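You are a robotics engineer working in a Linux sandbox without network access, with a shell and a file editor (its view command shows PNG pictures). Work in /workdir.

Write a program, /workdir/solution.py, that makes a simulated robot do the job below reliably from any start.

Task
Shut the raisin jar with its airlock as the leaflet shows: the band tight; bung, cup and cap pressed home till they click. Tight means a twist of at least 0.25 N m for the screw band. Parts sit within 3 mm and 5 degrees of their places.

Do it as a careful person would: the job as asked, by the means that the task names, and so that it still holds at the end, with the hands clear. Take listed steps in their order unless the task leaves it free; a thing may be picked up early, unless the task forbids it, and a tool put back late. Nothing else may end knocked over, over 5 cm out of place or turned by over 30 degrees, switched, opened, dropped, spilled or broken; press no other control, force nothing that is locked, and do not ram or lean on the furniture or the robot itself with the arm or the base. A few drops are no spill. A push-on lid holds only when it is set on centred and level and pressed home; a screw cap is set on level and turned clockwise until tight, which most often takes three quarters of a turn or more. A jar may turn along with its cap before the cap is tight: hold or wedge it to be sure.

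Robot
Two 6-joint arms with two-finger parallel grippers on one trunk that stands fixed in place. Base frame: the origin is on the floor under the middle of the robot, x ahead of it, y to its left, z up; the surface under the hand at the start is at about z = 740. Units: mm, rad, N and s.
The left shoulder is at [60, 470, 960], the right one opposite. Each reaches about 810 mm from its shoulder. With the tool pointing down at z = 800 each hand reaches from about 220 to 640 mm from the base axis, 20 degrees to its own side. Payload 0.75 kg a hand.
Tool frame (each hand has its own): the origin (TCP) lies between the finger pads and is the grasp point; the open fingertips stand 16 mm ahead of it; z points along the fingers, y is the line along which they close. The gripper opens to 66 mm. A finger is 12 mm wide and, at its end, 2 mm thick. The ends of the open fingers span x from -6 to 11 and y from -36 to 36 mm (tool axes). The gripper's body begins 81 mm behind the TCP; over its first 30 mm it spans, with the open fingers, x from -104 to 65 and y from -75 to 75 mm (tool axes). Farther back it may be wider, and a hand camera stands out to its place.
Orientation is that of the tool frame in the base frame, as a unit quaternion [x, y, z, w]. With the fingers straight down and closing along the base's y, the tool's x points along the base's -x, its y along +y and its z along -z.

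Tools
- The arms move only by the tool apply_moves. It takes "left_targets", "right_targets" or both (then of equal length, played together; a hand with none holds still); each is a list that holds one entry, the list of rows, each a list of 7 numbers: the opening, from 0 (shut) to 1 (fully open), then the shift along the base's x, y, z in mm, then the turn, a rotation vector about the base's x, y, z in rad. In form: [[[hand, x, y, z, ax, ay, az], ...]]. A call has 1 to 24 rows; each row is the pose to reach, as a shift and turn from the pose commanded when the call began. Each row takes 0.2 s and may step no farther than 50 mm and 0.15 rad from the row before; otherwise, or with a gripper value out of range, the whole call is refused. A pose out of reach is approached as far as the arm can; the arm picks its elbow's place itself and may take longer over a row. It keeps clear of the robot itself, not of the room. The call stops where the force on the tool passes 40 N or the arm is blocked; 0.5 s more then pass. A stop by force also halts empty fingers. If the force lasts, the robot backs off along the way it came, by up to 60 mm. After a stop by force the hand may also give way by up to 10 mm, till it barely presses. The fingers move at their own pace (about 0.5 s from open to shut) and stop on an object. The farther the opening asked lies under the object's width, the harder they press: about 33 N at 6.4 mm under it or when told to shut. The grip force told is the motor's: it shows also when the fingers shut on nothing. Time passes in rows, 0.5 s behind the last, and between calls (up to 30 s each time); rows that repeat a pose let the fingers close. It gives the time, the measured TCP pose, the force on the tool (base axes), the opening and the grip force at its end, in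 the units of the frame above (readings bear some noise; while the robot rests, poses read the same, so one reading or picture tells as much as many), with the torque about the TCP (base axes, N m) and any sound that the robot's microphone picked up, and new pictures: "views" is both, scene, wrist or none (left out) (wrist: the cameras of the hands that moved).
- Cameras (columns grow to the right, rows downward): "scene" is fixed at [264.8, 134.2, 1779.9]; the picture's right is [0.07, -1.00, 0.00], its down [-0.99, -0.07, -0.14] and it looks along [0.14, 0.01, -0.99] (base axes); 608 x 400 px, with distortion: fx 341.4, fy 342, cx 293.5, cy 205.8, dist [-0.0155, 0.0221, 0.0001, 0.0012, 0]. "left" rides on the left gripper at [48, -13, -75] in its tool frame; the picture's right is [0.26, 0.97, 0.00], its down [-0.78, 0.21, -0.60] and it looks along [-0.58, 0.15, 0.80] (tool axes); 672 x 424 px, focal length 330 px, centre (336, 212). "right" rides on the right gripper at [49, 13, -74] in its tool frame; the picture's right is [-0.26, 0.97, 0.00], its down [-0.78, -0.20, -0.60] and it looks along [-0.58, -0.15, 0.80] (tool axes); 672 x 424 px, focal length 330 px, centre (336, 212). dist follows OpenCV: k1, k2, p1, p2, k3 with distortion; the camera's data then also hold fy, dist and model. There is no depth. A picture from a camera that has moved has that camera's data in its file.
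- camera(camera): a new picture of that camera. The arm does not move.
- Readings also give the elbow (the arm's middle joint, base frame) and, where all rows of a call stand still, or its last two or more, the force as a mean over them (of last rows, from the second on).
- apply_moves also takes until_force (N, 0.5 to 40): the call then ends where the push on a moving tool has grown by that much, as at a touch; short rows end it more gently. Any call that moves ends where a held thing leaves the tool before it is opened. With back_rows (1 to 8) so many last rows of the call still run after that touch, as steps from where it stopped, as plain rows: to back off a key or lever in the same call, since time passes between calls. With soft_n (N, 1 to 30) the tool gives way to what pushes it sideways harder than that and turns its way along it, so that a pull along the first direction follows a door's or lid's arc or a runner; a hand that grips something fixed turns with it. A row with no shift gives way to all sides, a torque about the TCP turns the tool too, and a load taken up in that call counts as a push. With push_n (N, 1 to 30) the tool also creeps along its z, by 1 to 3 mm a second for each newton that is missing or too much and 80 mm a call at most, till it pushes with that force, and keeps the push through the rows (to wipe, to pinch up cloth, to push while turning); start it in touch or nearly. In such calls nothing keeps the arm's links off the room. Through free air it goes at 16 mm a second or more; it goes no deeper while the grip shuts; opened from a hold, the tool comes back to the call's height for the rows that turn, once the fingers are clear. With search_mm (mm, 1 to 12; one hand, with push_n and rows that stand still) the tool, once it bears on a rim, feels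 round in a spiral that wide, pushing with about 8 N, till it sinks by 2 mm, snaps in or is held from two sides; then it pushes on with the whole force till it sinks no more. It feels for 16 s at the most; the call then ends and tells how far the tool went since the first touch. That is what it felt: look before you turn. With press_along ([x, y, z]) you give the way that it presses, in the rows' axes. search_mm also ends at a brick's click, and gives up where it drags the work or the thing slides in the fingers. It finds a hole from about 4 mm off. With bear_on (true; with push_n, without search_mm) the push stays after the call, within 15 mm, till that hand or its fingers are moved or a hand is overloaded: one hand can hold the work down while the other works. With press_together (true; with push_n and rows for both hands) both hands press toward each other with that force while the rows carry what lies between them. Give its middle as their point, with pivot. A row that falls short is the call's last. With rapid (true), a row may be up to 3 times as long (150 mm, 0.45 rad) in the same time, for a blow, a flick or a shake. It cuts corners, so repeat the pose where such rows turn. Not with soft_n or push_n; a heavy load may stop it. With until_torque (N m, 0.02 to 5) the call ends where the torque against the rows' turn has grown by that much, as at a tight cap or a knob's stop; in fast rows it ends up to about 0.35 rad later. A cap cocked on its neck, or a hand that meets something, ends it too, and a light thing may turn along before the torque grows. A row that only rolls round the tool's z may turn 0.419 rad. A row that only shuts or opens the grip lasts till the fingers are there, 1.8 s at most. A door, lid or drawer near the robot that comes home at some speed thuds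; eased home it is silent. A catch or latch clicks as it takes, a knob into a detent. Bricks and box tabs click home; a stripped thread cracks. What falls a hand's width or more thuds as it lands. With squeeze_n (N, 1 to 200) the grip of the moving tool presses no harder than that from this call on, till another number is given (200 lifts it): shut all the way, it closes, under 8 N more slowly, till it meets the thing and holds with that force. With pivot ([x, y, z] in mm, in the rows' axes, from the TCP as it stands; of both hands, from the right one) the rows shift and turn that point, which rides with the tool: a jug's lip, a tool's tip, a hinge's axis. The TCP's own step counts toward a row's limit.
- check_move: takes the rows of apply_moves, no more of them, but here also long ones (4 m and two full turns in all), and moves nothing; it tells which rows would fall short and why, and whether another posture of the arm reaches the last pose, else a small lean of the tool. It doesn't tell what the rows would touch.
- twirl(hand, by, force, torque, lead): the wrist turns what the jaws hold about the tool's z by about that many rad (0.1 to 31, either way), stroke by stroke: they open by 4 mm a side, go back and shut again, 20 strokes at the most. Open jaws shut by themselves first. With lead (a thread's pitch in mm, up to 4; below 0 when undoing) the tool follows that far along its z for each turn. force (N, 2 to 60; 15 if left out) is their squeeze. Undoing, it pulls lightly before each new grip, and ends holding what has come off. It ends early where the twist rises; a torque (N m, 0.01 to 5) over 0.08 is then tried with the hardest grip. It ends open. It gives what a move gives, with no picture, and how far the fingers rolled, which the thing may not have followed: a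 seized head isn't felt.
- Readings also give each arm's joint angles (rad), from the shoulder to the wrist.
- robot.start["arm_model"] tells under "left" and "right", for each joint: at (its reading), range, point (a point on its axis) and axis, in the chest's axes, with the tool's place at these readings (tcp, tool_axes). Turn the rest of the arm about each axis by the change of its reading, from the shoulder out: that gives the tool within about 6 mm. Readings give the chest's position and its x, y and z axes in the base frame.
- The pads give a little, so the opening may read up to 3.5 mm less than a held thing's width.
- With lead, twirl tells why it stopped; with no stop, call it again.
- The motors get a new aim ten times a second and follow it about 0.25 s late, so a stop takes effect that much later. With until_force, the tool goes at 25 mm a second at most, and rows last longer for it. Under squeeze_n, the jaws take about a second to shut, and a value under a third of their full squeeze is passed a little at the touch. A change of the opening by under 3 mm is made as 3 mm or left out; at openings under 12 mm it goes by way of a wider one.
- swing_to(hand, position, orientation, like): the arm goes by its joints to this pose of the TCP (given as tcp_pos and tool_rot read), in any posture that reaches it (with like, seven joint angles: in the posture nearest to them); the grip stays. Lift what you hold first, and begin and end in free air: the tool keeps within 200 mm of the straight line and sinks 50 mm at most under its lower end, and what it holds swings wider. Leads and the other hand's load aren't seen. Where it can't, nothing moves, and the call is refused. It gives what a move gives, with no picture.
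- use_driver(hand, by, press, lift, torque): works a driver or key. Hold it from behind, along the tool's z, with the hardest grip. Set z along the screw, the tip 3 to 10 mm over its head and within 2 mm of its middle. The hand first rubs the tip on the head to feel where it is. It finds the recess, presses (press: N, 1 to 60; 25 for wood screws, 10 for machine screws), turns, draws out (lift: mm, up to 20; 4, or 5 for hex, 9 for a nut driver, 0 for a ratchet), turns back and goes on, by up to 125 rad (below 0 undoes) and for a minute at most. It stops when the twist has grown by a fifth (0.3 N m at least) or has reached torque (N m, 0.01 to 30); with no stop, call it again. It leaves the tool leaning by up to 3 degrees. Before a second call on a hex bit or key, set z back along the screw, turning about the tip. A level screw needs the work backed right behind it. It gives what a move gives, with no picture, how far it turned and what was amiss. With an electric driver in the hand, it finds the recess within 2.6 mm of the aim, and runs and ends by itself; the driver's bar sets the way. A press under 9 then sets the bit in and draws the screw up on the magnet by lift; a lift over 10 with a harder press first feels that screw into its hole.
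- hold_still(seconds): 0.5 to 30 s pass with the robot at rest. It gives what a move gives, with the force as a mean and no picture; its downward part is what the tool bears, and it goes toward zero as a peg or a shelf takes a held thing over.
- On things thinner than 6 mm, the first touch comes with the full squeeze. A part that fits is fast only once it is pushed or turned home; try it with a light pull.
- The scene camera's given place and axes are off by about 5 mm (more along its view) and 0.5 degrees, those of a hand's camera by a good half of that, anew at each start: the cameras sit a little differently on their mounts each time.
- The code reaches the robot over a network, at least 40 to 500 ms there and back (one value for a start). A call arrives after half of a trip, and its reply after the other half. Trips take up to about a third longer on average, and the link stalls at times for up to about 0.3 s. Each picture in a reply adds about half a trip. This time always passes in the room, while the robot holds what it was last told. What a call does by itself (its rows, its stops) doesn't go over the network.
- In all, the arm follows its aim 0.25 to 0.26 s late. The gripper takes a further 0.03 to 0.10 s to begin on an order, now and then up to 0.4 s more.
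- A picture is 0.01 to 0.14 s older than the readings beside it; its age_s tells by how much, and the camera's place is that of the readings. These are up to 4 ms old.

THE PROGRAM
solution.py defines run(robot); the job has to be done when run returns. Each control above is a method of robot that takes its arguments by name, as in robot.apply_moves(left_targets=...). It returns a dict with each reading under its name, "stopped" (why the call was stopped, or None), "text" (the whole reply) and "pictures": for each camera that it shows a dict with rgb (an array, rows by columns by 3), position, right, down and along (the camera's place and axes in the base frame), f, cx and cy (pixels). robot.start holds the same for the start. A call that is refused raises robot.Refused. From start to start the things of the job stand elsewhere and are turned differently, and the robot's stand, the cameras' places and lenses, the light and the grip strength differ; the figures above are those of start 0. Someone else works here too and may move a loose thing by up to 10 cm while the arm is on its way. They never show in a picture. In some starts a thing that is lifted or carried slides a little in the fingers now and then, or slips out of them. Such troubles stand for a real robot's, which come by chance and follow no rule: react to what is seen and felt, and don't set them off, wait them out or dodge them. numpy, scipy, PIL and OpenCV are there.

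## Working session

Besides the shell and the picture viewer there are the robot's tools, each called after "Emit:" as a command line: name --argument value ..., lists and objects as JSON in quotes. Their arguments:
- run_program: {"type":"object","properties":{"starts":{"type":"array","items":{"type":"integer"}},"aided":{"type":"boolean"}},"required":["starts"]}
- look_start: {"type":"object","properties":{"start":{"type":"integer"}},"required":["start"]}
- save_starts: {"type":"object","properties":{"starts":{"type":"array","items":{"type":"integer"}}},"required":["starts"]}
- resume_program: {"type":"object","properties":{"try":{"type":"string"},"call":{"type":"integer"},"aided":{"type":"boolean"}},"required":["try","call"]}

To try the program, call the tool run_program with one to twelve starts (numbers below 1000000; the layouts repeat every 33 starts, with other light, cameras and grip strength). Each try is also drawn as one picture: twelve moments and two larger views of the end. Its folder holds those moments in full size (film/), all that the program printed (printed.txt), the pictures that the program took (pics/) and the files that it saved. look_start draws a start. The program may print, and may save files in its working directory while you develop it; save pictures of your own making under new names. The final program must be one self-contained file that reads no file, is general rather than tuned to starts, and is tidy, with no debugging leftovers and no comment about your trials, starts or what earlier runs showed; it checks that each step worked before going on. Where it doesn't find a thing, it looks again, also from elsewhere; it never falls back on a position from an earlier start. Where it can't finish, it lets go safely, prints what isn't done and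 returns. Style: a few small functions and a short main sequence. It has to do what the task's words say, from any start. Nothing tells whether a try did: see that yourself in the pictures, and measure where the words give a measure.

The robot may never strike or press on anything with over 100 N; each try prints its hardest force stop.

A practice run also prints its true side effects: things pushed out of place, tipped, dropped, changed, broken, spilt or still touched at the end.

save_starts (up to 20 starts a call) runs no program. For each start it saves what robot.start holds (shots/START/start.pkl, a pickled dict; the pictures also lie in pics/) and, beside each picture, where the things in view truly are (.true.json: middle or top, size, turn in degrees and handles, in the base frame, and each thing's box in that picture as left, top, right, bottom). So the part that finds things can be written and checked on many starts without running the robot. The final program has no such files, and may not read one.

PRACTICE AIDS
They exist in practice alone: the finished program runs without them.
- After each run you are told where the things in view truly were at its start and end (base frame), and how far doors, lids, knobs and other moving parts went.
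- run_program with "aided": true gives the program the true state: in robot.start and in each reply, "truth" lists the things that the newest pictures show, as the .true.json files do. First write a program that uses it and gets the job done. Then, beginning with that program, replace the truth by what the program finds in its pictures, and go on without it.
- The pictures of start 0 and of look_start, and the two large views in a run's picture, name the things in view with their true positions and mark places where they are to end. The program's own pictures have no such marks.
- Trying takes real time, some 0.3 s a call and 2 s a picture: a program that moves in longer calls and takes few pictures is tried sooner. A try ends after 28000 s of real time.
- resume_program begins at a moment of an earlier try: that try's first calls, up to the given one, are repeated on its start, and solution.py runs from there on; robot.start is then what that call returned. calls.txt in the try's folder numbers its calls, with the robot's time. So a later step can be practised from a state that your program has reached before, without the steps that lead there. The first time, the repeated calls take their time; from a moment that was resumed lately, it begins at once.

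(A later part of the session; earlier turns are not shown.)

Emit:
run_program --starts '[1056,1060,1066,1067,1068,1069,1070,1071,1072,1073,1074,1075]'

```text
start 1056: the program ran to its end; ended at 1040 s after 620 calls; force stops 0; side effects: none; picture: runs/060_start1056/film.png
truly, at the start (base frame, mm): raisin jar middle [509.0, 94.0, 799.0], turned 101.0 degrees; stoneware weight middle [362.0, 124.0, 752.0], turned -160.0 degrees; jar seal middle [485.0, 224.0, 745.0], turned 19.0 degrees; lid disc middle [282.0, 154.0, 750.0], turned -154.0 degrees; airlock bell middle [602.0, 130.0, 755.0], turned 21.0 degrees; screw band middle [438.0, -36.0, 750.0], turned -87.0 degrees; bored bung middle [283.0, 54.0, 749.0], turned -125.0 degrees; airlock cup middle [618.0, -35.0, 756.0], turned -40.0 degrees; vent cap middle [349.0, 0.0, 746.0], turned 78.0 degrees; dried starter pack middle [335.0, 375.0, 748.0], turned -4.0 degrees; salt pack middle [445.0, 375.0, 748.0], turned 5.0 degrees; airlock block middle [540.0, -70.0, 750.0], turned -90.0 degrees; brown mailer right inner wall middle [401.0, 479.0, 741.0], turned to -0.0 degrees (shut 90.0, open 0.0); malt tin middle [545.0, 380.0, 748.0], turned -90.0 degrees; brown mailer right wall top middle [401.0, 512.0, 741.0], turned to -0.0 degrees (shut 90.0, open 0.0)
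truly, at the end (base frame, mm): raisin jar middle [352.0, 235.0, 799.0], turned 45.0 degrees; lid disc middle [353.0, 235.0, 866.0], turned 1.0 degrees; screw band middle [352.0, 235.0, 857.0], turned 39.0 degrees; bored bung middle [353.0, 235.0, 876.0], turned -80.0 degrees; airlock cup middle [353.0, 235.0, 909.0], turned -140.0 degrees; vent cap middle [353.0, 235.0, 944.0], turned 88.0 degrees; brown mailer right front ear middle [320.0, 558.0, 741.0], turned to -0.0 degrees (shut 90.0, open 0.0); brown mailer right outer wall middle [401.0, 546.0, 741.0], turned to -0.0 degrees (shut 90.0, open 0.0); brown mailer right wall top middle [401.0, 512.0, 741.0], turned to -0.0 degrees (shut 90.0, open 0.0); brown mailer front wall middle [319.0, 670.0, 741.0], turned to 0.0 degrees (shut 90.0, open 0.0); brown mailer right inner wall middle [401.0, 479.0, 741.0], turned to -0.0 degrees (shut 90.0, open 0.0); brown mailer middle [401.0, 670.0, 741.0], turned -90.0 degrees; dried starter pack middle [335.0, 375.0, 748.0], turned -4.0 degrees; mill deck middle [490.0, -493.0, 758.0], turned -90.0 degrees; brown mailer right back ear middle [482.0, 558.0, 741.0], turned to 0.0 degrees (shut 90.0, open 0.0); brown mailer back wall middle [483.0, 670.0, 741.0], turned to -0.0 degrees (shut 90.0, open 0.0)
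truly, parts that move: brown mailer right inner wall turns from 90 (shut) to 0 (open) degrees: -0 at the start, -0 to -0 on the way, -0 at the end; brown mailer right wall top turns from 90 (shut) to 0 (open) degrees: -0 at the start, -0 to -0 on the way, -0 at the end; brown mailer right front ear turns from 90 (shut) to 0 (open) degrees: -0 at the start, -0 to -0 on the way, -0 at the end; brown mailer right outer wall turns from 90 (shut) to 0 (open) degrees: -0 at the start, -0 to -0 on the way, -0 at the end; brown mailer front wall turns from 90 (shut) to 0 (open) degrees: 0 at the start, 0 to 0 on the way, 0 at the end; brown mailer right back ear turns from 90 (shut) to 0 (open) degrees: 0 at the start, 0 to 0 on the way, 0 at the end; brown mailer right lid wing turns from 90 (shut) to 0 (open) degrees: 0 at the start, 0 to 0 on the way, 0 at the end; brown mailer back wall turns from 90 (shut) to 0 (open) degrees: -0 at the start, -0 to -0 on the way, -0 at the end
the bung is not where it seemed to be
the fingers met something by the cup

start 1060: the program ran to its end; ended at 1165 s after 739 calls; force stops 0; side effects: none; picture: runs/060_start1060/film.png
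truly, at the start (base frame, mm): raisin jar middle [566.0, 27.0, 799.0], turned -55.0 degrees; stoneware weight middle [424.0, 40.0, 752.0], turned -6.0 degrees; jar seal middle [413.0, -56.0, 745.0], turned -77.0 degrees; lid disc middle [353.0, 129.0, 750.0], turned 27.0 degrees; airlock bell middle [584.0, 160.0, 755.0], turned 15.0 degrees; screw band middle [308.0, -60.0, 750.0], turned -29.0 degrees; bored bung middle [296.0, 47.0, 749.0], turned -32.0 degrees; airlock cup middle [308.0, -139.0, 756.0], turned -5.0 degrees; vent cap middle [469.0, -128.0, 746.0], turned 75.0 degrees; dried starter pack middle [335.0, 375.0, 748.0], turned -4.0 degrees; airlock block middle [540.0, -70.0, 750.0], turned -90.0 degrees; salt pack middle [445.0, 375.0, 748.0], turned 5.0 degrees; malt tin middle [545.0, 380.0, 748.0], turned -90.0 degrees
truly, at the end (base frame, mm): raisin jar middle [438.0, 173.0, 799.0], turned -83.0 degrees; lid disc middle [438.0, 173.0, 866.0], turned -25.0 degrees; screw band middle [438.0, 173.0, 857.0], turned 155.0 degrees; bored bung middle [438.0, 173.0, 876.0], turned -20.0 degrees; airlock cup middle [438.0, 173.0, 909.0], turned -132.0 degrees; vent cap middle [438.0, 173.0, 944.0], turned 57.0 degrees; brown mailer right front ear middle [320.0, 558.0, 741.0], turned to -0.0 degrees (shut 90.0, open 0.0); brown mailer right outer wall middle [401.0, 546.0, 741.0], turned to -0.0 degrees (shut 90.0, open 0.0); brown mailer right wall top middle [401.0, 512.0, 741.0], turned to -0.0 degrees (shut 90.0, open 0.0); brown mailer front wall middle [319.0, 670.0, 741.0], turned to 0.0 degrees (shut 90.0, open 0.0); brown mailer right inner wall middle [401.0, 479.0, 741.0], turned to -0.0 degrees (shut 90.0, open 0.0); brown mailer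 middle [401.0, 670.0, 741.0], turned -90.0 degrees; dried starter pack middle [335.0, 375.0, 748.0], turned -4.0 degrees; mill deck middle [490.0, -493.0, 758.0], turned -90.0 degrees; brown mailer right back ear middle [482.0, 558.0, 741.0], turned to 0.0 degrees (shut 90.0, open 0.0); brown mailer back wall middle [483.0, 670.0, 741.0], turned to -0.0 degrees (shut 90.0, open 0.0)
truly, parts that move: brown mailer right front ear turns from 90 (shut) to 0 (open) degrees: -0 at the start, -0 to -0 on the way, -0 at the end; brown mailer right outer wall turns from 90 (shut) to 0 (open) degrees: -0 at the start, -0 to -0 on the way, -0 at the end; brown mailer right wall top turns from 90 (shut) to 0 (open) degrees: -0 at the start, -0 to -0 on the way, -0 at the end; brown mailer front wall turns from 90 (shut) to 0 (open) degrees: 0 at the start, 0 to 0 on the way, 0 at the end; brown mailer right inner wall turns from 90 (shut) to 0 (open) degrees: -0 at the start, -0 to -0 on the way, -0 at the end; brown mailer right back ear turns from 90 (shut) to 0 (open) degrees: 0 at the start, 0 to 0 on the way, 0 at the end; brown mailer right lid wing turns from 90 (shut) to 0 (open) degrees: 0 at the start, 0 to 0 on the way, 0 at the end; brown mailer back wall turns from 90 (shut) to 0 (open) degrees: -0 at the start, -0 to -0 on the way, -0 at the end

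start 1066: the program ran to its end; ended at 1175 s after 585 calls; force stops 0; side effects: none; picture: runs/060_start1066/film.png
truly, at the start (base frame, mm): raisin jar middle [395.0, -172.0, 799.0], turned 60.0 degrees; stoneware weight middle [288.0, -137.0, 752.0], turned -28.0 degrees; jar seal middle [479.0, -4.0, 745.0], turned 12.0 degrees; lid disc middle [297.0, 12.0, 750.0], turned 105.0 degrees; airlock bell middle [529.0, 111.0, 755.0], turned 22.0 degrees; screw band middle [344.0, -292.0, 750.0], turned -49.0 degrees; bored bung middle [423.0, -75.0, 749.0], turned 83.0 degrees; airlock cup middle [461.0, -295.0, 756.0], turned -77.0 degrees; vent cap middle [623.0, -83.0, 746.0], turned 78.0 degrees; airlock block middle [540.0, -270.0, 750.0], turned -90.0 degrees; dried starter pack middle [335.0, 175.0, 748.0], turned -4.0 degrees; salt pack middle [445.0, 175.0, 748.0], turned 5.0 degrees; brown mailer right inner wall middle [401.0, 279.0, 741.0], turned to -0.0 degrees (shut 90.0, open 0.0); malt tin middle [545.0, 180.0, 748.0], turned -90.0 degrees; brown mailer right wall top middle [401.0, 312.0, 741.0], turned to -0.0 degrees (shut 90.0, open 0.0); brown mailer right outer wall middle [401.0, 346.0, 741.0], turned to -0.0 degrees (shut 90.0, open 0.0)
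truly, at the end (base frame, mm): raisin jar middle [391.0, -190.0, 799.0], turned 39.0 degrees; lid disc middle [391.0, -190.0, 866.0], turned 70.0 degrees; airlock bell middle [393.0, -190.0, 928.0], turned 2.0 degrees; screw band middle [391.0, -190.0, 857.0], turned -116.0 degrees; bored bung middle [391.0, -190.0, 876.0], turned 47.0 degrees; airlock cup middle [391.0, -190.0, 909.0], turned -107.0 degrees; vent cap middle [391.0, -190.0, 944.0], turned 146.0 degrees; brown mailer left front ear middle [320.0, 582.0, 741.0], turned to -0.0 degrees (shut 90.0, open 0.0); brown mailer front wall middle [319.0, 470.0, 741.0], turned to 0.0 degrees (shut 90.0, open 0.0); brown mailer left outer wall middle [401.0, 594.0, 741.0], turned to -0.0 degrees (shut 90.0, open 0.0); brown mailer left wall top middle [401.0, 628.0, 741.0], turned to -0.0 degrees (shut 90.0, open 0.0); brown mailer middle [401.0, 470.0, 741.0], turned -90.0 degrees; brown mailer left inner wall middle [401.0, 661.0, 741.0], turned to -0.0 degrees (shut 90.0, open 0.0); brown mailer left back ear middle [482.0, 582.0, 741.0], turned to 0.0 degrees (shut 90.0, open 0.0); brown mailer right front ear middle [320.0, 358.0, 741.0], turned to -0.0 degrees (shut 90.0, open 0.0); brown mailer back wall middle [483.0, 470.0, 741.0], turned to -0.0 degrees (shut 90.0, open 0.0)
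truly, parts that move: brown mailer right inner wall turns from 90 (shut) to 0 (open) degrees: -0 at the start, -0 to -0 on the way, -0 at the end; brown mailer right wall top turns from 90 (shut) to 0 (open) degrees: -0 at the start, -0 to -0 on the way, -0 at the end; brown mailer right outer wall turns from 90 (shut) to 0 (open) degrees: -0 at the start, -0 to -0 on the way, -0 at the end; brown mailer front wall turns from 90 (shut) to 0 (open) degrees: 0 at the start, 0 to 0 on the way, 0 at the end; brown mailer left outer wall turns from 90 (shut) to 0 (open) degrees: -0 at the start, -0 to -0 on the way, -0 at the end; brown mailer left wall top turns from 90 (shut) to 0 (open) degrees: -0 at the start, -0 to -0 on the way, -0 at the end; brown mailer left inner wall turns from 90 (shut) to 0 (open) degrees: -0 at the start, -0 to -0 on the way, -0 at the end; brown mailer left back ear turns from 90 (shut) to 0 (open) degrees: 0 at the start, 0 to 0 on the way, 0 at the end

start 1067: the program ran to its end; ended at 1027 s after 606 calls; force stops 0; side effects: none; picture: runs/060_start1067/film.png
truly, at the start (base frame, mm): raisin jar middle [503.0, 31.0, 799.0], turned -77.0 degrees; stoneware weight middle [406.0, 170.0, 752.0], turned 98.0 degrees; jar seal middle [549.0, 134.0, 745.0], turned -131.0 degrees; lid disc middle [657.0, 95.0, 750.0], turned -1.0 degrees; airlock bell middle [508.0, 233.0, 755.0], turned -96.0 degrees; screw band middle [469.0, -118.0, 750.0], turned 35.0 degrees; bored bung middle [347.0, 51.0, 749.0], turned -13.0 degrees; airlock cup middle [346.0, -63.0, 756.0], turned -52.0 degrees; vent cap middle [320.0, -160.0, 746.0], turned 105.0 degrees; dried starter pack middle [385.0, 325.0, 748.0], turned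 -4.0 degrees; airlock block middle [590.0, -120.0, 750.0], turned -90.0 degrees; salt pack middle [495.0, 325.0, 748.0], turned 5.0 degrees; brown mailer right inner wall middle [451.0, 429.0, 741.0], turned to -0.0 degrees (shut 90.0, open 0.0); malt tin middle [595.0, 330.0, 748.0], turned -90.0 degrees
truly, at the end (base frame, mm): raisin jar middle [341.0, 81.0, 799.0], turned -129.0 degrees; lid disc middle [341.0, 81.0, 866.0], turned -83.0 degrees; screw band middle [341.0, 81.0, 857.0], turned 173.0 degrees; bored bung middle [341.0, 81.0, 876.0], turned -28.0 degrees; airlock cup middle [341.0, 81.0, 909.0], turned 51.0 degrees; vent cap middle [341.0, 81.0, 944.0], turned 66.0 degrees; brown mailer right front ear middle [370.0, 508.0, 741.0], turned to -0.0 degrees (shut 90.0, open 0.0); brown mailer front wall middle [369.0, 620.0, 741.0], turned to 0.0 degrees (shut 90.0, open 0.0); brown mailer right outer wall middle [451.0, 496.0, 741.0], turned to -0.0 degrees (shut 90.0, open 0.0); brown mailer middle [451.0, 620.0, 741.0], turned -90.0 degrees; brown mailer right wall top middle [451.0, 462.0, 741.0], turned to -0.0 degrees (shut 90.0, open 0.0); brown mailer right inner wall middle [451.0, 429.0, 741.0], turned to -0.0 degrees (shut 90.0, open 0.0); mill deck middle [540.0, -543.0, 758.0], turned -90.0 degrees; brown mailer right back ear middle [532.0, 508.0, 741.0], turned to 0.0 degrees (shut 90.0, open 0.0); dried starter pack middle [385.0, 325.0, 748.0], turned -4.0 degrees; brown mailer left outer wall middle [451.0, 744.0, 741.0], turned to -0.0 degrees (shut 90.0, open 0.0)
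truly, parts that move: brown mailer right inner wall turns from 90 (shut) to 0 (open) degrees: -0 at the start, -0 to -0 on the way, -0 at the end; brown mailer right front ear turns from 90 (shut) to 0 (open) degrees: -0 at the start, -0 to -0 on the way, -0 at the end; brown mailer front wall turns from 90 (shut) to 0 (open) degrees: 0 at the start, 0 to 0 on the way, 0 at the end; brown mailer right outer wall turns from 90 (shut) to 0 (open) degrees: -0 at the start, -0 to -0 on the way, -0 at the end; brown mailer right wall top turns from 90 (shut) to 0 (open) degrees: -0 at the start, -0 to -0 on the way, -0 at the end; brown mailer left front ear turns from 90 (shut) to 0 (open) degrees: -0 at the start, -0 to -0 on the way, -0 at the end; brown mailer right back ear turns from 90 (shut) to 0 (open) degrees: 0 at the start, 0 to 0 on the way, 0 at the end; brown mailer right lid wing turns from 90 (shut) to 0 (open) degrees: 0 at the start, 0 to 0 on the way, 0 at the end

start 1068: the program ran to its end; ended at 1285 s after 635 calls; force stops 0; side effects: none; picture: runs/060_start1068/film.png
truly, at the start (base frame, mm): raisin jar middle [424.0, -1.0, 799.0], turned 37.0 degrees; stoneware weight middle [320.0, 13.0, 752.0], turned 163.0 degrees; jar seal middle [310.0, -72.0, 745.0], turned 122.0 degrees; lid disc middle [272.0, 111.0, 750.0], turned 76.0 degrees; airlock bell middle [587.0, -122.0, 755.0], turned 51.0 degrees; screw band middle [403.0, -275.0, 750.0], turned -150.0 degrees; bored bung middle [523.0, -99.0, 749.0], turned -137.0 degrees; airlock cup middle [270.0, -173.0, 756.0], turned -101.0 degrees; vent cap middle [404.0, -181.0, 746.0], turned -173.0 degrees; salt pack middle [395.0, 225.0, 748.0], turned 5.0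 degrees; dried starter pack middle [285.0, 225.0, 748.0], turned -4.0 degrees; malt tin middle [495.0, 230.0, 748.0], turned -90.0 degrees; brown mailer right inner wall middle [351.0, 329.0, 741.0], turned to -0.0 degrees (shut 90.0, open 0.0); airlock block middle [490.0, -220.0, 750.0], turned -90.0 degrees; brown mailer right wall top middle [351.0, 362.0, 741.0], turned to -0.0 degrees (shut 90.0, open 0.0); brown mailer right outer wall middle [351.0, 396.0, 741.0], turned to -0.0 degrees (shut 90.0, open 0.0)
truly, at the end (base frame, mm): raisin jar middle [370.0, 101.0, 799.0], turned -23.0 degrees; lid disc middle [370.0, 101.0, 866.0], turned 26.0 degrees; screw band middle [370.0, 101.0, 857.0], turned 109.0 degrees; bored bung middle [370.0, 101.0, 876.0], turned -119.0 degrees; airlock cup middle [370.0, 101.0, 909.0], turned -124.0 degrees; vent cap middle [371.0, 101.0, 945.0], turned 67.0 degrees; brown mailer front wall middle [269.0, 520.0, 741.0], turned to 0.0 degrees (shut 90.0, open 0.0); brown mailer middle [351.0, 520.0, 741.0], turned -90.0 degrees; brown mailer left front ear middle [270.0, 633.0, 741.0], turned to -0.0 degrees (shut 90.0, open 0.0); brown mailer left outer wall middle [351.0, 644.0, 741.0], turned to -0.0 degrees (shut 90.0, open 0.0); mill deck middle [440.0, -642.0, 758.0], turned -90.0 degrees; brown mailer left wall top middle [351.0, 678.0, 741.0], turned to -0.0 degrees (shut 90.0, open 0.0); brown mailer back wall middle [433.0, 520.0, 741.0], turned to -0.0 degrees (shut 90.0, open 0.0); brown mailer left back ear middle [431.0, 633.0, 741.0], turned to 0.0 degrees (shut 90.0, open 0.0); brown mailer right front ear middle [270.0, 408.0, 741.0], turned to -0.0 degrees (shut 90.0, open 0.0); brown mailer left inner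 wall middle [351.0, 711.0, 741.0], turned to -0.0 degrees (shut 90.0, open 0.0)
truly, parts that move: brown mailer right inner wall turns from 90 (shut) to 0 (open) degrees: -0 at the start, -0 to -0 on the way, -0 at the end; brown mailer right wall top turns from 90 (shut) to 0 (open) degrees: -0 at the start, -0 to -0 on the way, -0 at the end; brown mailer right outer wall turns from 90 (shut) to 0 (open) degrees: -0 at the start, -0 to -0 on the way, -0 at the end; brown mailer front wall turns from 90 (shut) to 0 (open) degrees: 0 at the start, 0 to 0 on the way, 0 at the end; brown mailer left front ear turns from 90 (shut) to 0 (open) degrees: -0 at the start, -0 to -0 on the way, -0 at the end; brown mailer left outer wall turns from 90 (shut) to 0 (open) degrees: -0 at the start, -0 to -0 on the way, -0 at the end; brown mailer left wall top turns from 90 (shut) to 0 (open) degrees: -0 at the start, -0 to -0 on the way, -0 at the end; brown mailer back wall turns from 90 (shut) to 0 (open) degrees: -0 at the start, -0 to -0 on the way, -0 at the end

start 1069: the program ran to its end; ended at 1236 s after 659 calls; force stops 0; side effects: none; picture: runs/060_start1069/film.png
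truly, at the start (base frame, mm): raisin jar middle [395.0, 4.0, 799.0], turned -149.0 degrees; stoneware weight middle [290.0, 19.0, 752.0], turned 7.0 degrees; jar seal middle [296.0, 132.0, 745.0], turned -46.0 degrees; lid disc middle [515.0, 130.0, 750.0], turned 47.0 degrees; airlock bell middle [358.0, 247.0, 755.0], turned -129.0 degrees; screw band middle [406.0, -141.0, 750.0], turned -160.0 degrees; bored bung middle [314.0, 204.0, 749.0], turned -167.0 degrees; airlock cup middle [570.0, -3.0, 756.0], turned 65.0 degrees; vent cap middle [213.0, 34.0, 746.0], turned 145.0 degrees; airlock block middle [490.0, -120.0, 750.0], turned -90.0 degrees; dried starter pack middle [285.0, 325.0, 748.0], turned -4.0 degrees; salt pack middle [395.0, 325.0, 748.0], turned 5.0 degrees; malt tin middle [495.0, 330.0, 748.0], turned -90.0 degrees; brown mailer right inner wall middle [351.0, 429.0, 741.0], turned to -0.0 degrees (shut 90.0, open 0.0); brown mailer right wall top middle [351.0, 462.0, 741.0], turned to -0.0 degrees (shut 90.0, open 0.0); leaflet middle [744.0, 60.0, 873.0], turned -93.0 degrees
truly, at the end (base frame, mm): raisin jar middle [368.0, 120.0, 799.0], turned 133.0 degrees; lid disc middle [369.0, 120.0, 866.0], turned -121.0 degrees; screw band middle [368.0, 120.0, 857.0], turned -48.0 degrees; bored bung middle [369.0, 120.0, 876.0], turned 149.0 degrees; airlock cup middle [369.0, 120.0, 909.0], turned -163.0 degrees; vent cap middle [369.0, 120.0, 944.0], turned -79.0 degrees; brown mailer right front ear middle [270.0, 508.0, 741.0], turned to -0.0 degrees (shut 90.0, open 0.0); brown mailer front wall middle [269.0, 620.0, 741.0], turned to 0.0 degrees (shut 90.0, open 0.0); brown mailer middle [351.0, 620.0, 741.0], turned -90.0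 degrees; brown mailer right outer wall middle [351.0, 496.0, 741.0], turned to -0.0 degrees (shut 90.0, open 0.0); mill deck middle [440.0, -543.0, 758.0], turned -90.0 degrees; brown mailer right wall top middle [351.0, 462.0, 741.0], turned to -0.0 degrees (shut 90.0, open 0.0); brown mailer right inner wall middle [351.0, 429.0, 741.0], turned to -0.0 degrees (shut 90.0, open 0.0); brown mailer right back ear middle [432.0, 508.0, 741.0], turned to 0.0 degrees (shut 90.0, open 0.0); brown mailer back wall middle [433.0, 620.0, 741.0], turned to -0.0 degrees (shut 90.0, open 0.0); brown mailer left front ear middle [270.0, 732.0, 741.0], turned to -0.0 degrees (shut 90.0, open 0.0)
truly, parts that move: brown mailer right inner wall turns from 90 (shut) to 0 (open) degrees: -0 at the start, -0 to -0 on the way, -0 at the end; brown mailer right wall top turns from 90 (shut) to 0 (open) degrees: -0 at the start, -0 to -0 on the way, -0 at the end; brown mailer right front ear turns from 90 (shut) to 0 (open) degrees: -0 at the start, -0 to -0 on the way, -0 at the end; brown mailer front wall turns from 90 (shut) to 0 (open) degrees: 0 at the start, 0 to 0 on the way, 0 at the end; brown mailer right outer wall turns from 90 (shut) to 0 (open) degrees: -0 at the start, -0 to -0 on the way, -0 at the end; brown mailer right back ear turns from 90 (shut) to 0 (open) degrees: 0 at the start, 0 to 0 on the way, 0 at the end; brown mailer back wall turns from 90 (shut) to 0 (open) degrees: -0 at the start, -0 to -0 on the way, -0 at the end; brown mailer left front ear turns from 90 (shut) to 0 (open) degrees: -0 at the start, -0 to -0 on the way, -0 at the end
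the weight is not where it seemed to be

start 1070: the program ran to its end; ended at 998 s after 578 calls; force stops 0; side effects: none; picture: runs/060_start1070/film.png
truly, at the start (base frame, mm): raisin jar middle [402.0, 22.0, 799.0], turned 103.0 degrees; stoneware weight middle [463.0, -77.0, 752.0], turned -139.0 degrees; jar seal middle [620.0, 162.0, 745.0], turned -106.0 degrees; lid disc middle [277.0, 34.0, 750.0], turned -70.0 degrees; airlock bell middle [446.0, -153.0, 755.0], turned -66.0 degrees; screw band middle [330.0, -204.0, 750.0], turned 115.0 degrees; bored bung middle [354.0, 205.0, 749.0], turned 87.0 degrees; airlock cup middle [619.0, -157.0, 756.0], turned 176.0 degrees; vent cap middle [606.0, -42.0, 746.0], turned -149.0 degrees; dried starter pack middle [335.0, 275.0, 748.0], turned -4.0 degrees; salt pack middle [445.0, 275.0, 748.0], turned 5.0 degrees; malt tin middle [545.0, 280.0, 748.0], turned -90.0 degrees; brown mailer right inner wall middle [401.0, 379.0, 741.0], turned to -0.0 degrees (shut 90.0, open 0.0); brown mailer right wall top middle [401.0, 412.0, 741.0], turned to -0.0 degrees (shut 90.0, open 0.0); brown mailer right outer wall middle [401.0, 446.0, 741.0], turned to -0.0 degrees (shut 90.0, open 0.0); brown mailer right front ear middle [320.0, 458.0, 741.0], turned to -0.0 degrees (shut 90.0, open 0.0)
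truly, at the end (base frame, mm): raisin jar middle [308.0, -65.0, 799.0], turned 86.0 degrees; lid disc middle [308.0, -64.0, 866.0], turned -30.0 degrees; screw band middle [308.0, -65.0, 857.0], turned -77.0 degrees; bored bung middle [308.0, -64.0, 876.0], turned 102.0 degrees; vent cap middle [308.0, -64.0, 944.0], turned -88.0 degrees; brown mailer front wall middle [319.0, 570.0, 741.0], turned to 0.0 degrees (shut 90.0, open 0.0); brown mailer right front ear middle [320.0, 458.0, 741.0], turned to -0.0 degrees (shut 90.0, open 0.0); brown mailer middle [401.0, 570.0, 741.0], turned -90.0 degrees; brown mailer left front ear middle [320.0, 682.0, 741.0], turned to -0.0 degrees (shut 90.0, open 0.0); brown mailer right outer wall middle [401.0, 446.0, 741.0], turned to -0.0 degrees (shut 90.0, open 0.0); brown mailer left outer wall middle [401.0, 694.0, 741.0], turned to -0.0 degrees (shut 90.0, open 0.0); mill deck middle [490.0, -593.0, 758.0], turned -90.0 degrees; brown mailer right wall top middle [401.0, 412.0, 741.0], turned to -0.0 degrees (shut 90.0, open 0.0); brown mailer back wall middle [483.0, 570.0, 741.0], turned to -0.0 degrees (shut 90.0, open 0.0); brown mailer left wall top middle [401.0, 728.0, 741.0], turned to -0.0 degrees (shut 90.0, open 0.0); brown mailer right inner wall middle [401.0, 379.0, 741.0], turned to -0.0 degrees (shut 90.0, open 0.0)
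truly, parts that move: brown mailer right inner wall turns from 90 (shut) to 0 (open) degrees: -0 at the start, -0 to -0 on the way, -0 at the end; brown mailer right wall top turns from 90 (shut) to 0 (open) degrees: -0 at the start, -0 to -0 on the way, -0 at the end; brown mailer right outer wall turns from 90 (shut) to 0 (open) degrees: -0 at the start, -0 to -0 on the way, -0 at the end; brown mailer right front ear turns from 90 (shut) to 0 (open) degrees: -0 at the start, -0 to -0 on the way, -0 at the end; brown mailer front wall turns from 90 (shut) to 0 (open) degrees: 0 at the start, 0 to 0 on the way, 0 at the end; brown mailer left front ear turns from 90 (shut) to 0 (open) degrees: -0 at the start, -0 to -0 on the way, -0 at the end; brown mailer left outer wall turns from 90 (shut) to 0 (open) degrees: -0 at the start, -0 to -0 on the way, -0 at the end; brown mailer back wall turns from 90 (shut) to 0 (open) degrees: -0 at the start, -0 to -0 on the way, -0 at the end

start 1071: the program ran to its end; ended at 1205 s after 665 calls; force stops 0; side effects: none; picture: runs/060_start1071/film.png
truly, at the start (base frame, mm): raisin jar middle [538.0, -164.0, 799.0], turned 128.0 degrees; stoneware weight middle [438.0, 7.0, 752.0], turned 175.0 degrees; jar seal middle [359.0, -265.0, 745.0], turned 10.0 degrees; lid disc middle [620.0, 53.0, 750.0], turned 23.0 degrees; airlock bell middle [483.0, -75.0, 755.0], turned -98.0 degrees; screw band middle [478.0, -318.0, 750.0], turned 66.0 degrees; bored bung middle [442.0, -145.0, 749.0], turned 69.0 degrees; airlock cup middle [674.0, -59.0, 756.0], turned 85.0 degrees; vent cap middle [364.0, -84.0, 746.0], turned 26.0 degrees; dried starter pack middle [385.0, 175.0, 748.0], turned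 -4.0 degrees; salt pack middle [495.0, 175.0, 748.0], turned 5.0 degrees; brown mailer right inner wall middle [451.0, 279.0, 741.0], turned to -0.0 degrees (shut 90.0, open 0.0); malt tin middle [595.0, 180.0, 748.0], turned -90.0 degrees; brown mailer right wall top middle [451.0, 312.0, 741.0], turned to -0.0 degrees (shut 90.0, open 0.0); airlock block middle [590.0, -270.0, 750.0], turned -90.0 degrees; brown mailer right front ear middle [370.0, 358.0, 741.0], turned to -0.0 degrees (shut 90.0, open 0.0)
truly, at the end (base frame, mm): raisin jar middle [411.0, -191.0, 799.0], turned 72.0 degrees; lid disc middle [411.0, -191.0, 866.0], turned -117.0 degrees; screw band middle [411.0, -191.0, 857.0], turned 146.0 degrees; bored bung middle [411.0, -191.0, 876.0], turned 70.0 degrees; airlock cup middle [411.0, -191.0, 909.0], turned -85.0 degrees; vent cap middle [411.0, -191.0, 944.0], turned -37.0 degrees; brown mailer middle [451.0, 470.0, 741.0], turned -90.0 degrees; brown mailer back wall middle [533.0, 470.0, 741.0], turned to -0.0 degrees (shut 90.0, open 0.0); brown mailer right outer wall middle [451.0, 346.0, 741.0], turned to -0.0 degrees (shut 90.0, open 0.0); mill deck middle [540.0, -693.0, 758.0], turned -90.0 degrees; brown mailer right wall top middle [451.0, 312.0, 741.0], turned to -0.0 degrees (shut 90.0, open 0.0); brown mailer right back ear middle [532.0, 358.0, 741.0], turned to 0.0 degrees (shut 90.0, open 0.0); brown mailer right inner wall middle [451.0, 279.0, 741.0], turned to -0.0 degrees (shut 90.0, open 0.0); brown mailer lid middle [613.0, 470.0, 741.0], turned to -0.0 degrees (shut 90.0, open 0.0)
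truly, parts that move: brown mailer right inner wall turns from 90 (shut) to 0 (open) degrees: -0 at the start, -0 to -0 on the way, -0 at the end; brown mailer right wall top turns from 90 (shut) to 0 (open) degrees: -0 at the start, -0 to -0 on the way, -0 at the end; brown mailer right front ear turns from 90 (shut) to 0 (open) degrees: -0 at the start, -0 to -0 on the way, -0 at the end; brown mailer front wall turns from 90 (shut) to 0 (open) degrees: 0 at the start, 0 to 0 on the way, 0 at the end; brown mailer back wall turns from 90 (shut) to 0 (open) degrees: -0 at the start, -0 to -0 on the way, -0 at the end; brown mailer right outer wall turns from 90 (shut) to 0 (open) degrees: -0 at the start, -0 to -0 on the way, -0 at the end; brown mailer right back ear turns from 90 (shut) to 0 (open) degrees: 0 at the start, 0 to 0 on the way, 0 at the end; brown mailer left front ear turns from 90 (shut) to 0 (open) degrees: -0 at the start, -0 to -0 on the way, -0 at the end

start 1072: the program ran to its end; ended at 1404 s after 760 calls; force stops 0; side effects: none; picture: runs/060_start1072/film.png
truly, at the start (base frame, mm): raisin jar middle [505.0, -5.0, 799.0], turned -139.0 degrees; stoneware weight middle [336.0, 86.0, 752.0], turned -34.0 degrees; jar seal middle [244.0, 112.0, 745.0], turned 26.0 degrees; lid disc middle [378.0, 249.0, 750.0], turned 80.0 degrees; airlock bell middle [518.0, -192.0, 755.0], turned -120.0 degrees; screw band middle [389.0, -58.0, 750.0], turned 27.0 degrees; bored bung middle [314.0, -205.0, 749.0], turned 103.0 degrees; airlock cup middle [415.0, 158.0, 756.0], turned 2.0 degrees; vent cap middle [254.0, -7.0, 746.0], turned 118.0 degrees; dried starter pack middle [285.0, 325.0, 748.0], turned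 -4.0 degrees; salt pack middle [395.0, 325.0, 748.0], turned 5.0 degrees; airlock block middle [490.0, -120.0, 750.0], turned -90.0 degrees; malt tin middle [495.0, 330.0, 748.0], turned -90.0 degrees; leaflet middle [713.0, 43.0, 873.0], turned -92.0 degrees; brown mailer right inner wall middle [351.0, 429.0, 741.0], turned to -0.0 degrees (shut 90.0, open 0.0); brown mailer right wall top middle [351.0, 462.0, 741.0], turned to -0.0 degrees (shut 90.0, open 0.0)
truly, at the end (base frame, mm): raisin jar middle [339.0, 57.0, 799.0], turned 136.0 degrees; lid disc middle [339.0, 56.0, 866.0], turned -49.0 degrees; screw band middle [339.0, 57.0, 857.0], turned 14.0 degrees; bored bung middle [339.0, 56.0, 876.0], turned 134.0 degrees; airlock cup middle [339.0, 56.0, 909.0], turned 107.0 degrees; vent cap middle [339.0, 56.0, 944.0], turned -126.0 degrees; brown mailer right front ear middle [270.0, 508.0, 741.0], turned to -0.0 degrees (shut 90.0, open 0.0); brown mailer front wall middle [269.0, 620.0, 741.0], turned to 0.0 degrees (shut 90.0, open 0.0); brown mailer right outer wall middle [351.0, 496.0, 741.0], turned to -0.0 degrees (shut 90.0, open 0.0); brown mailer middle [351.0, 620.0, 741.0], turned -90.0 degrees; brown mailer right wall top middle [351.0, 462.0, 741.0], turned to -0.0 degrees (shut 90.0, open 0.0); mill deck middle [440.0, -543.0, 758.0], turned -90.0 degrees; brown mailer right inner wall middle [351.0, 429.0, 741.0], turned to -0.0 degrees (shut 90.0, open 0.0); brown mailer right back ear middle [432.0, 508.0, 741.0], turned to 0.0 degrees (shut 90.0, open 0.0); brown mailer back wall middle [433.0, 620.0, 741.0], turned to -0.0 degrees (shut 90.0, open 0.0); brown mailer right lid wing middle [514.0, 516.0, 741.0], turned to 0.0 degrees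 (shut 90.0, open 0.0)
truly, parts that move: brown mailer right inner wall turns from 90 (shut) to 0 (open) degrees: -0 at the start, -0 to -0 on the way, -0 at the end; brown mailer right wall top turns from 90 (shut) to 0 (open) degrees: -0 at the start, -0 to -0 on the way, -0 at the end; brown mailer right outer wall turns from 90 (shut) to 0 (open) degrees: -0 at the start, -0 to -0 on the way, -0 at the end; brown mailer front wall turns from 90 (shut) to 0 (open) degrees: 0 at the start, 0 to 0 on the way, 0 at the end; brown mailer right back ear turns from 90 (shut) to 0 (open) degrees: 0 at the start, 0 to 0 on the way, 0 at the end; brown mailer back wall turns from 90 (shut) to 0 (open) degrees: -0 at the start, -0 to -0 on the way, -0 at the end; brown mailer left front ear turns from 90 (shut) to 0 (open) degrees: -0 at the start, -0 to -0 on the way, -0 at the end; brown mailer right front ear turns from 90 (shut) to 0 (open) degrees: -0 at the start, -0 to -0 on the way, -0 at the end
the disc is not where it seemed to be

start 1073: the program ran to its end; ended at 1273 s after 782 calls; force stops 0; side effects: none; picture: runs/060_start1073/film.png
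truly, at the start (base frame, mm): raisin jar middle [510.0, 123.0, 799.0], turned -22.0 degrees; stoneware weight middle [522.0, -131.0, 752.0], turned -39.0 degrees; jar seal middle [344.0, -152.0, 745.0], turned 86.0 degrees; lid disc middle [450.0, -32.0, 750.0], turned 133.0 degrees; airlock bell middle [457.0, -147.0, 755.0], turned -6.0 degrees; screw band middle [363.0, -72.0, 750.0], turned 91.0 degrees; bored bung middle [356.0, 14.0, 749.0], turned 21.0 degrees; airlock cup middle [338.0, -212.0, 756.0], turned -14.0 degrees; vent cap middle [368.0, 116.0, 746.0], turned 116.0 degrees; dried starter pack middle [285.0, 225.0, 748.0], turned -4.0 degrees; salt pack middle [395.0, 225.0, 748.0], turned 5.0 degrees; airlock block middle [490.0, -220.0, 750.0], turned -90.0 degrees; brown mailer right inner wall middle [351.0, 329.0, 741.0], turned to -0.0 degrees (shut 90.0, open 0.0); malt tin middle [495.0, 230.0, 748.0], turned -90.0 degrees; brown mailer right wall top middle [351.0, 362.0, 741.0], turned to -0.0 degrees (shut 90.0, open 0.0); brown mailer right outer wall middle [351.0, 396.0, 741.0], turned to -0.0 degrees (shut 90.0, open 0.0)
truly, at the end (base frame, mm): raisin jar middle [245.0, 91.0, 799.0], turned -107.0 degrees; lid disc middle [245.0, 91.0, 866.0], turned 72.0 degrees; screw band middle [245.0, 91.0, 857.0], turned -180.0 degrees; bored bung middle [245.0, 91.0, 876.0], turned 13.0 degrees; airlock cup middle [245.0, 91.0, 909.0], turned -88.0 degrees; vent cap middle [245.0, 91.0, 944.0], turned 99.0 degrees; brown mailer front wall middle [269.0, 520.0, 741.0], turned to 0.0 degrees (shut 90.0, open 0.0); brown mailer middle [351.0, 520.0, 741.0], turned -90.0 degrees; brown mailer left front ear middle [270.0, 632.0, 741.0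], turned to -0.0 degrees (shut 90.0, open 0.0); brown mailer left outer wall middle [351.0, 644.0, 741.0], turned to -0.0 degrees (shut 90.0, open 0.0); mill deck middle [440.0, -643.0, 758.0], turned -90.0 degrees; brown mailer back wall middle [433.0, 520.0, 741.0], turned to -0.0 degrees (shut 90.0, open 0.0); brown mailer right front ear middle [270.0, 408.0, 741.0], turned to -0.0 degrees (shut 90.0, open 0.0); brown mailer left back ear middle [432.0, 632.0, 741.0], turned to 0.0 degrees (shut 90.0, open 0.0); brown mailer right outer wall middle [351.0, 396.0, 741.0], turned to -0.0 degrees (shut 90.0, open 0.0); brown mailer right back ear middle [432.0, 408.0, 741.0], turned to 0.0 degrees (shut 90.0, open 0.0)
truly, parts that move: brown mailer right inner wall turns from 90 (shut) to 0 (open) degrees: -0 at the start, -0 to -0 on the way, -0 at the end; brown mailer right wall top turns from 90 (shut) to 0 (open) degrees: -0 at the start, -0 to -0 on the way, -0 at the end; brown mailer right outer wall turns from 90 (shut) to 0 (open) degrees: -0 at the start, -0 to -0 on the way, -0 at the end; brown mailer front wall turns from 90 (shut) to 0 (open) degrees: 0 at the start, 0 to 0 on the way, 0 at the end; brown mailer left front ear turns from 90 (shut) to 0 (open) degrees: -0 at the start, -0 to -0 on the way, -0 at the end; brown mailer left outer wall turns from 90 (shut) to 0 (open) degrees: -0 at the start, -0 to -0 on the way, -0 at the end; brown mailer left wall top turns from 90 (shut) to 0 (open) degrees: -0 at the start, -0 to -0 on the way, -0 at the end; brown mailer back wall turns from 90 (shut) to 0 (open) degrees: -0 at the start, -0 to -0 on the way, -0 at the end

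start 1074: the program ran to its end; ended at 1153 s after 583 calls; force stops 0; side effects: none; picture: runs/060_start1074/film.png
truly, at the start (base frame, mm): raisin jar middle [463.0, 98.0, 799.0], turned -129.0 degrees; stoneware weight middle [338.0, 90.0, 752.0], turned 166.0 degrees; jar seal middle [313.0, 6.0, 745.0], turned -75.0 degrees; lid disc middle [575.0, 12.0, 750.0], turned 136.0 degrees; airlock bell middle [335.0, -95.0, 755.0], turned -41.0 degrees; screw band middle [431.0, -60.0, 750.0], turned -28.0 degrees; bored bung middle [287.0, -84.0, 749.0], turned 176.0 degrees; airlock cup middle [560.0, -179.0, 756.0], turned -5.0 degrees; vent cap middle [341.0, 181.0, 746.0], turned -55.0 degrees; airlock block middle [540.0, -120.0, 750.0], turned -90.0 degrees; dried starter pack middle [335.0, 325.0, 748.0], turned -4.0 degrees; salt pack middle [445.0, 325.0, 748.0], turned 5.0 degrees
truly, at the end (base frame, mm): raisin jar middle [453.0, 102.0, 799.0], turned 178.0 degrees; lid disc middle [453.0, 101.0, 866.0], turned 35.0 degrees; screw band middle [453.0, 102.0, 857.0], turned 92.0 degrees; bored bung middle [453.0, 101.0, 876.0], turned 143.0 degrees; airlock cup middle [453.0, 101.0, 909.0], turned 136.0 degrees; vent cap middle [453.0, 101.0, 944.0], turned -17.0 degrees; brown mailer right front ear middle [320.0, 508.0, 741.0], turned to -0.0 degrees (shut 90.0, open 0.0); brown mailer front wall middle [319.0, 620.0, 741.0], turned to 0.0 degrees (shut 90.0, open 0.0); brown mailer middle [401.0, 620.0, 741.0], turned -90.0 degrees; brown mailer right outer wall middle [401.0, 496.0, 741.0], turned to -0.0 degrees (shut 90.0, open 0.0); brown mailer right wall top middle [401.0, 462.0, 741.0], turned to -0.0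 degrees (shut 90.0, open 0.0); brown mailer right inner wall middle [401.0, 429.0, 741.0], turned to -0.0 degrees (shut 90.0, open 0.0); mill deck middle [490.0, -543.0, 758.0], turned -90.0 degrees; brown mailer left front ear middle [320.0, 732.0, 741.0], turned to -0.0 degrees (shut 90.0, open 0.0); brown mailer right back ear middle [482.0, 508.0, 741.0], turned to 0.0 degrees (shut 90.0, open 0.0); brown mailer back wall middle [483.0, 620.0, 741.0], turned to -0.0 degrees (shut 90.0, open 0.0)
truly, parts that move: brown mailer right front ear turns from 90 (shut) to 0 (open) degrees: -0 at the start, -0 to -0 on the way, -0 at the end; brown mailer front wall turns from 90 (shut) to 0 (open) degrees: 0 at the start, 0 to 0 on the way, 0 at the end; brown mailer right outer wall turns from 90 (shut) to 0 (open) degrees: -0 at the start, -0 to -0 on the way, -0 at the end; brown mailer right wall top turns from 90 (shut) to 0 (open) degrees: -0 at the start, -0 to -0 on the way, -0 at the end; brown mailer right inner wall turns from 90 (shut) to 0 (open) degrees: -0 at the start, -0 to -0 on the way, -0 at the end; brown mailer left front ear turns from 90 (shut) to 0 (open) degrees: -0 at the start, -0 to -0 on the way, -0 at the end; brown mailer right back ear turns from 90 (shut) to 0 (open) degrees: 0 at the start, 0 to 0 on the way, 0 at the end; brown mailer right lid wing turns from 90 (shut) to 0 (open) degrees: 0 at the start, 0 to 0 on the way, 0 at the end

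start 1075: the program ran to its end; ended at 1352 s after 857 calls; force stops 0; side effects: none; picture: runs/060_start1075/film.png
truly, at the start (base frame, mm): raisin jar middle [430.0, -87.0, 799.0], turned -82.0 degrees; stoneware weight middle [444.0, -250.0, 752.0], turned 70.0 degrees; jar seal middle [396.0, 42.0, 745.0], turned 47.0 degrees; lid disc middle [542.0, 64.0, 750.0], turned -42.0 degrees; airlock bell middle [522.0, -1.0, 755.0], turned 94.0 degrees; screw band middle [543.0, -259.0, 750.0], turned -107.0 degrees; bored bung middle [508.0, -167.0, 749.0], turned 73.0 degrees; airlock cup middle [700.0, -145.0, 756.0], turned 23.0 degrees; vent cap middle [580.0, -65.0, 746.0], turned 51.0 degrees; dried starter pack middle [435.0, 175.0, 748.0], turned -4.0 degrees; salt pack middle [545.0, 175.0, 748.0], turned 5.0 degrees; brown mailer right inner wall middle [501.0, 279.0, 741.0], turned to -0.0 degrees (shut 90.0, open 0.0); brown mailer right front ear middle [420.0, 358.0, 741.0], turned to -0.0 degrees (shut 90.0, open 0.0); brown mailer right wall top middle [501.0, 312.0, 741.0], turned to -0.0 degrees (shut 90.0, open 0.0)
truly, at the end (base frame, mm): raisin jar middle [418.0, -107.0, 799.0], turned -137.0 degrees; lid disc middle [418.0, -107.0, 866.0], turned -115.0 degrees; airlock bell middle [417.0, -105.0, 928.0], turned 112.0 degrees; screw band middle [418.0, -107.0, 857.0], turned 2.0 degrees; bored bung middle [418.0, -107.0, 876.0], turned 12.0 degrees; airlock cup middle [418.0, -107.0, 909.0], turned -39.0 degrees; vent cap middle [418.0, -107.0, 944.0], turned 128.0 degrees; brown mailer right outer wall middle [501.0, 346.0, 741.0], turned to -0.0 degrees (shut 90.0, open 0.0); brown mailer back wall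 middle [583.0, 470.0, 741.0], turned to -0.0 degrees (shut 90.0, open 0.0); mill deck middle [590.0, -692.0, 758.0], turned -90.0 degrees; brown mailer right wall top middle [501.0, 312.0, 741.0], turned to -0.0 degrees (shut 90.0, open 0.0)
truly, parts that move: brown mailer right inner wall turns from 90 (shut) to 0 (open) degrees: -0 at the start, -0 to -0 on the way, -0 at the end; brown mailer right front ear turns from 90 (shut) to 0 (open) degrees: -0 at the start, -0 to -0 on the way, -0 at the end; brown mailer right wall top turns from 90 (shut) to 0 (open) degrees: -0 at the start, -0 to -0 on the way, -0 at the end; brown mailer left front ear turns from 90 (shut) to 0 (open) degrees: -0 at the start, -0 to -0 on the way, -0 at the end; brown mailer front wall turns from 90 (shut) to 0 (open) degrees: 0 at the start, 0 to 0 on the way, 0 at the end; brown mailer left outer wall turns from 90 (shut) to 0 (open) degrees: -0 at the start, -0 to -0 on the way, -0 at the end; brown mailer left wall top turns from 90 (shut) to 0 (open) degrees: -0 at the start, -0 to -0 on the way, -0 at the end; brown mailer left inner wall turns from 90 (shut) to 0 (open) degrees: -0 at the start, -0 to -0 on the way, -0 at the end
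the cup does not go in
```

```bash
cd /workdir; cmp solution.py runs/060_start1075/solution.py && echo same; python3 - <<'E'
import glob,cv2,numpy as np,os
ims=[]
for d in sorted(glob.glob('runs/060_*')):
    fs=sorted(glob.glob(d+'/pics/*.png'),key=lambda f:int(os.path.basename(f).split('_')[0]))
    sc=[i for i,f in enumerate(fs) if 'scene' in f]
    a=cv2.imread(fs[sc[-2]-1])[:300,170:510]; b=cv2.imread(fs[sc[-1]-2])[:300,170:510]; c=cv2.imread(fs[sc[-1]])[40:340,130:470]
    im=cv2.resize(np.hstack([a,b,c]),None,fx=.55,fy=.55,interpolation=cv2.INTER_AREA); cv2.putText(im,d[-4:],(3,14),0,.5,(0,255,255),1); ims.append(im)
cv2.imwrite('tmp/s.png',np.vstack([np.hstack(ims[i:i+3]) for i in range(0,12,3)]))
E
```

```text
same
```

View /workdir/tmp/s.png

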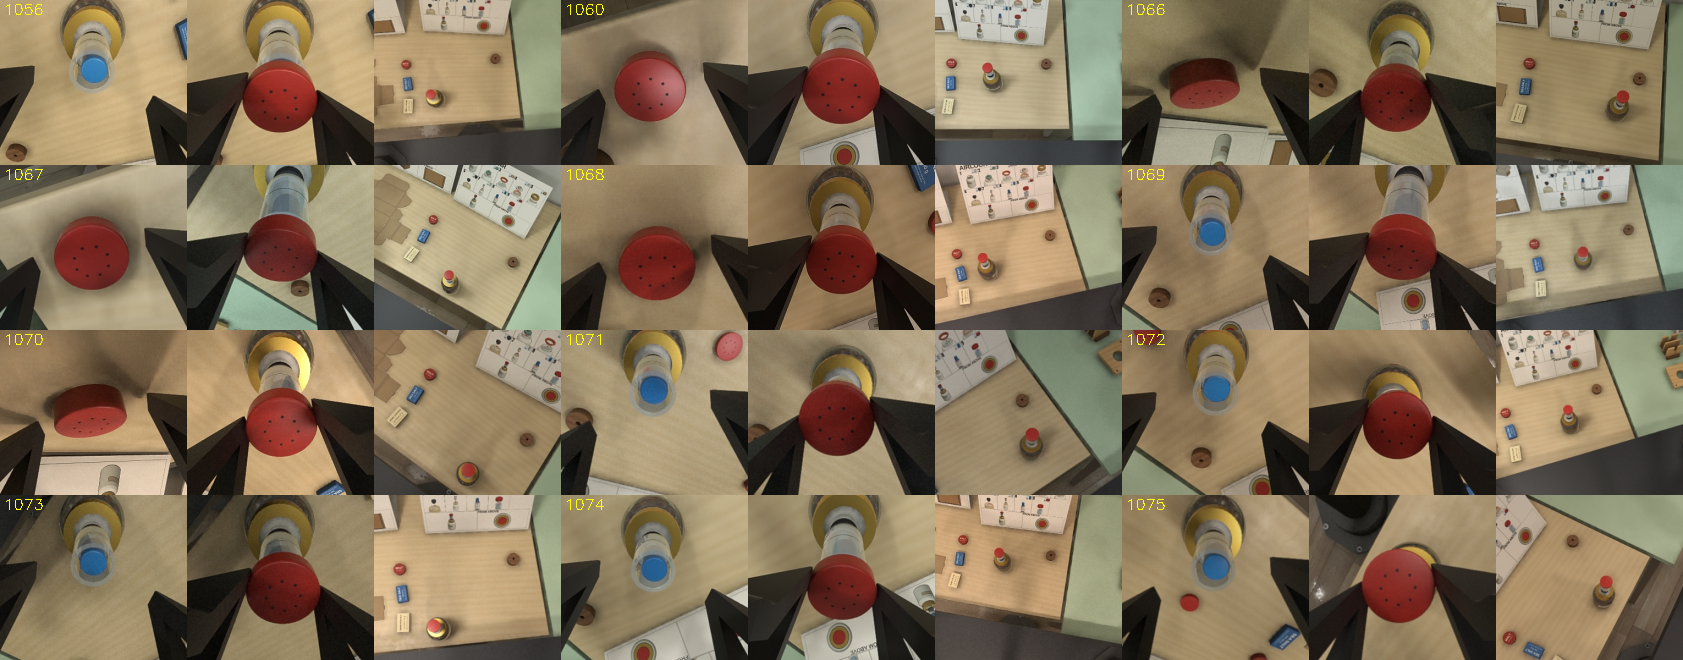

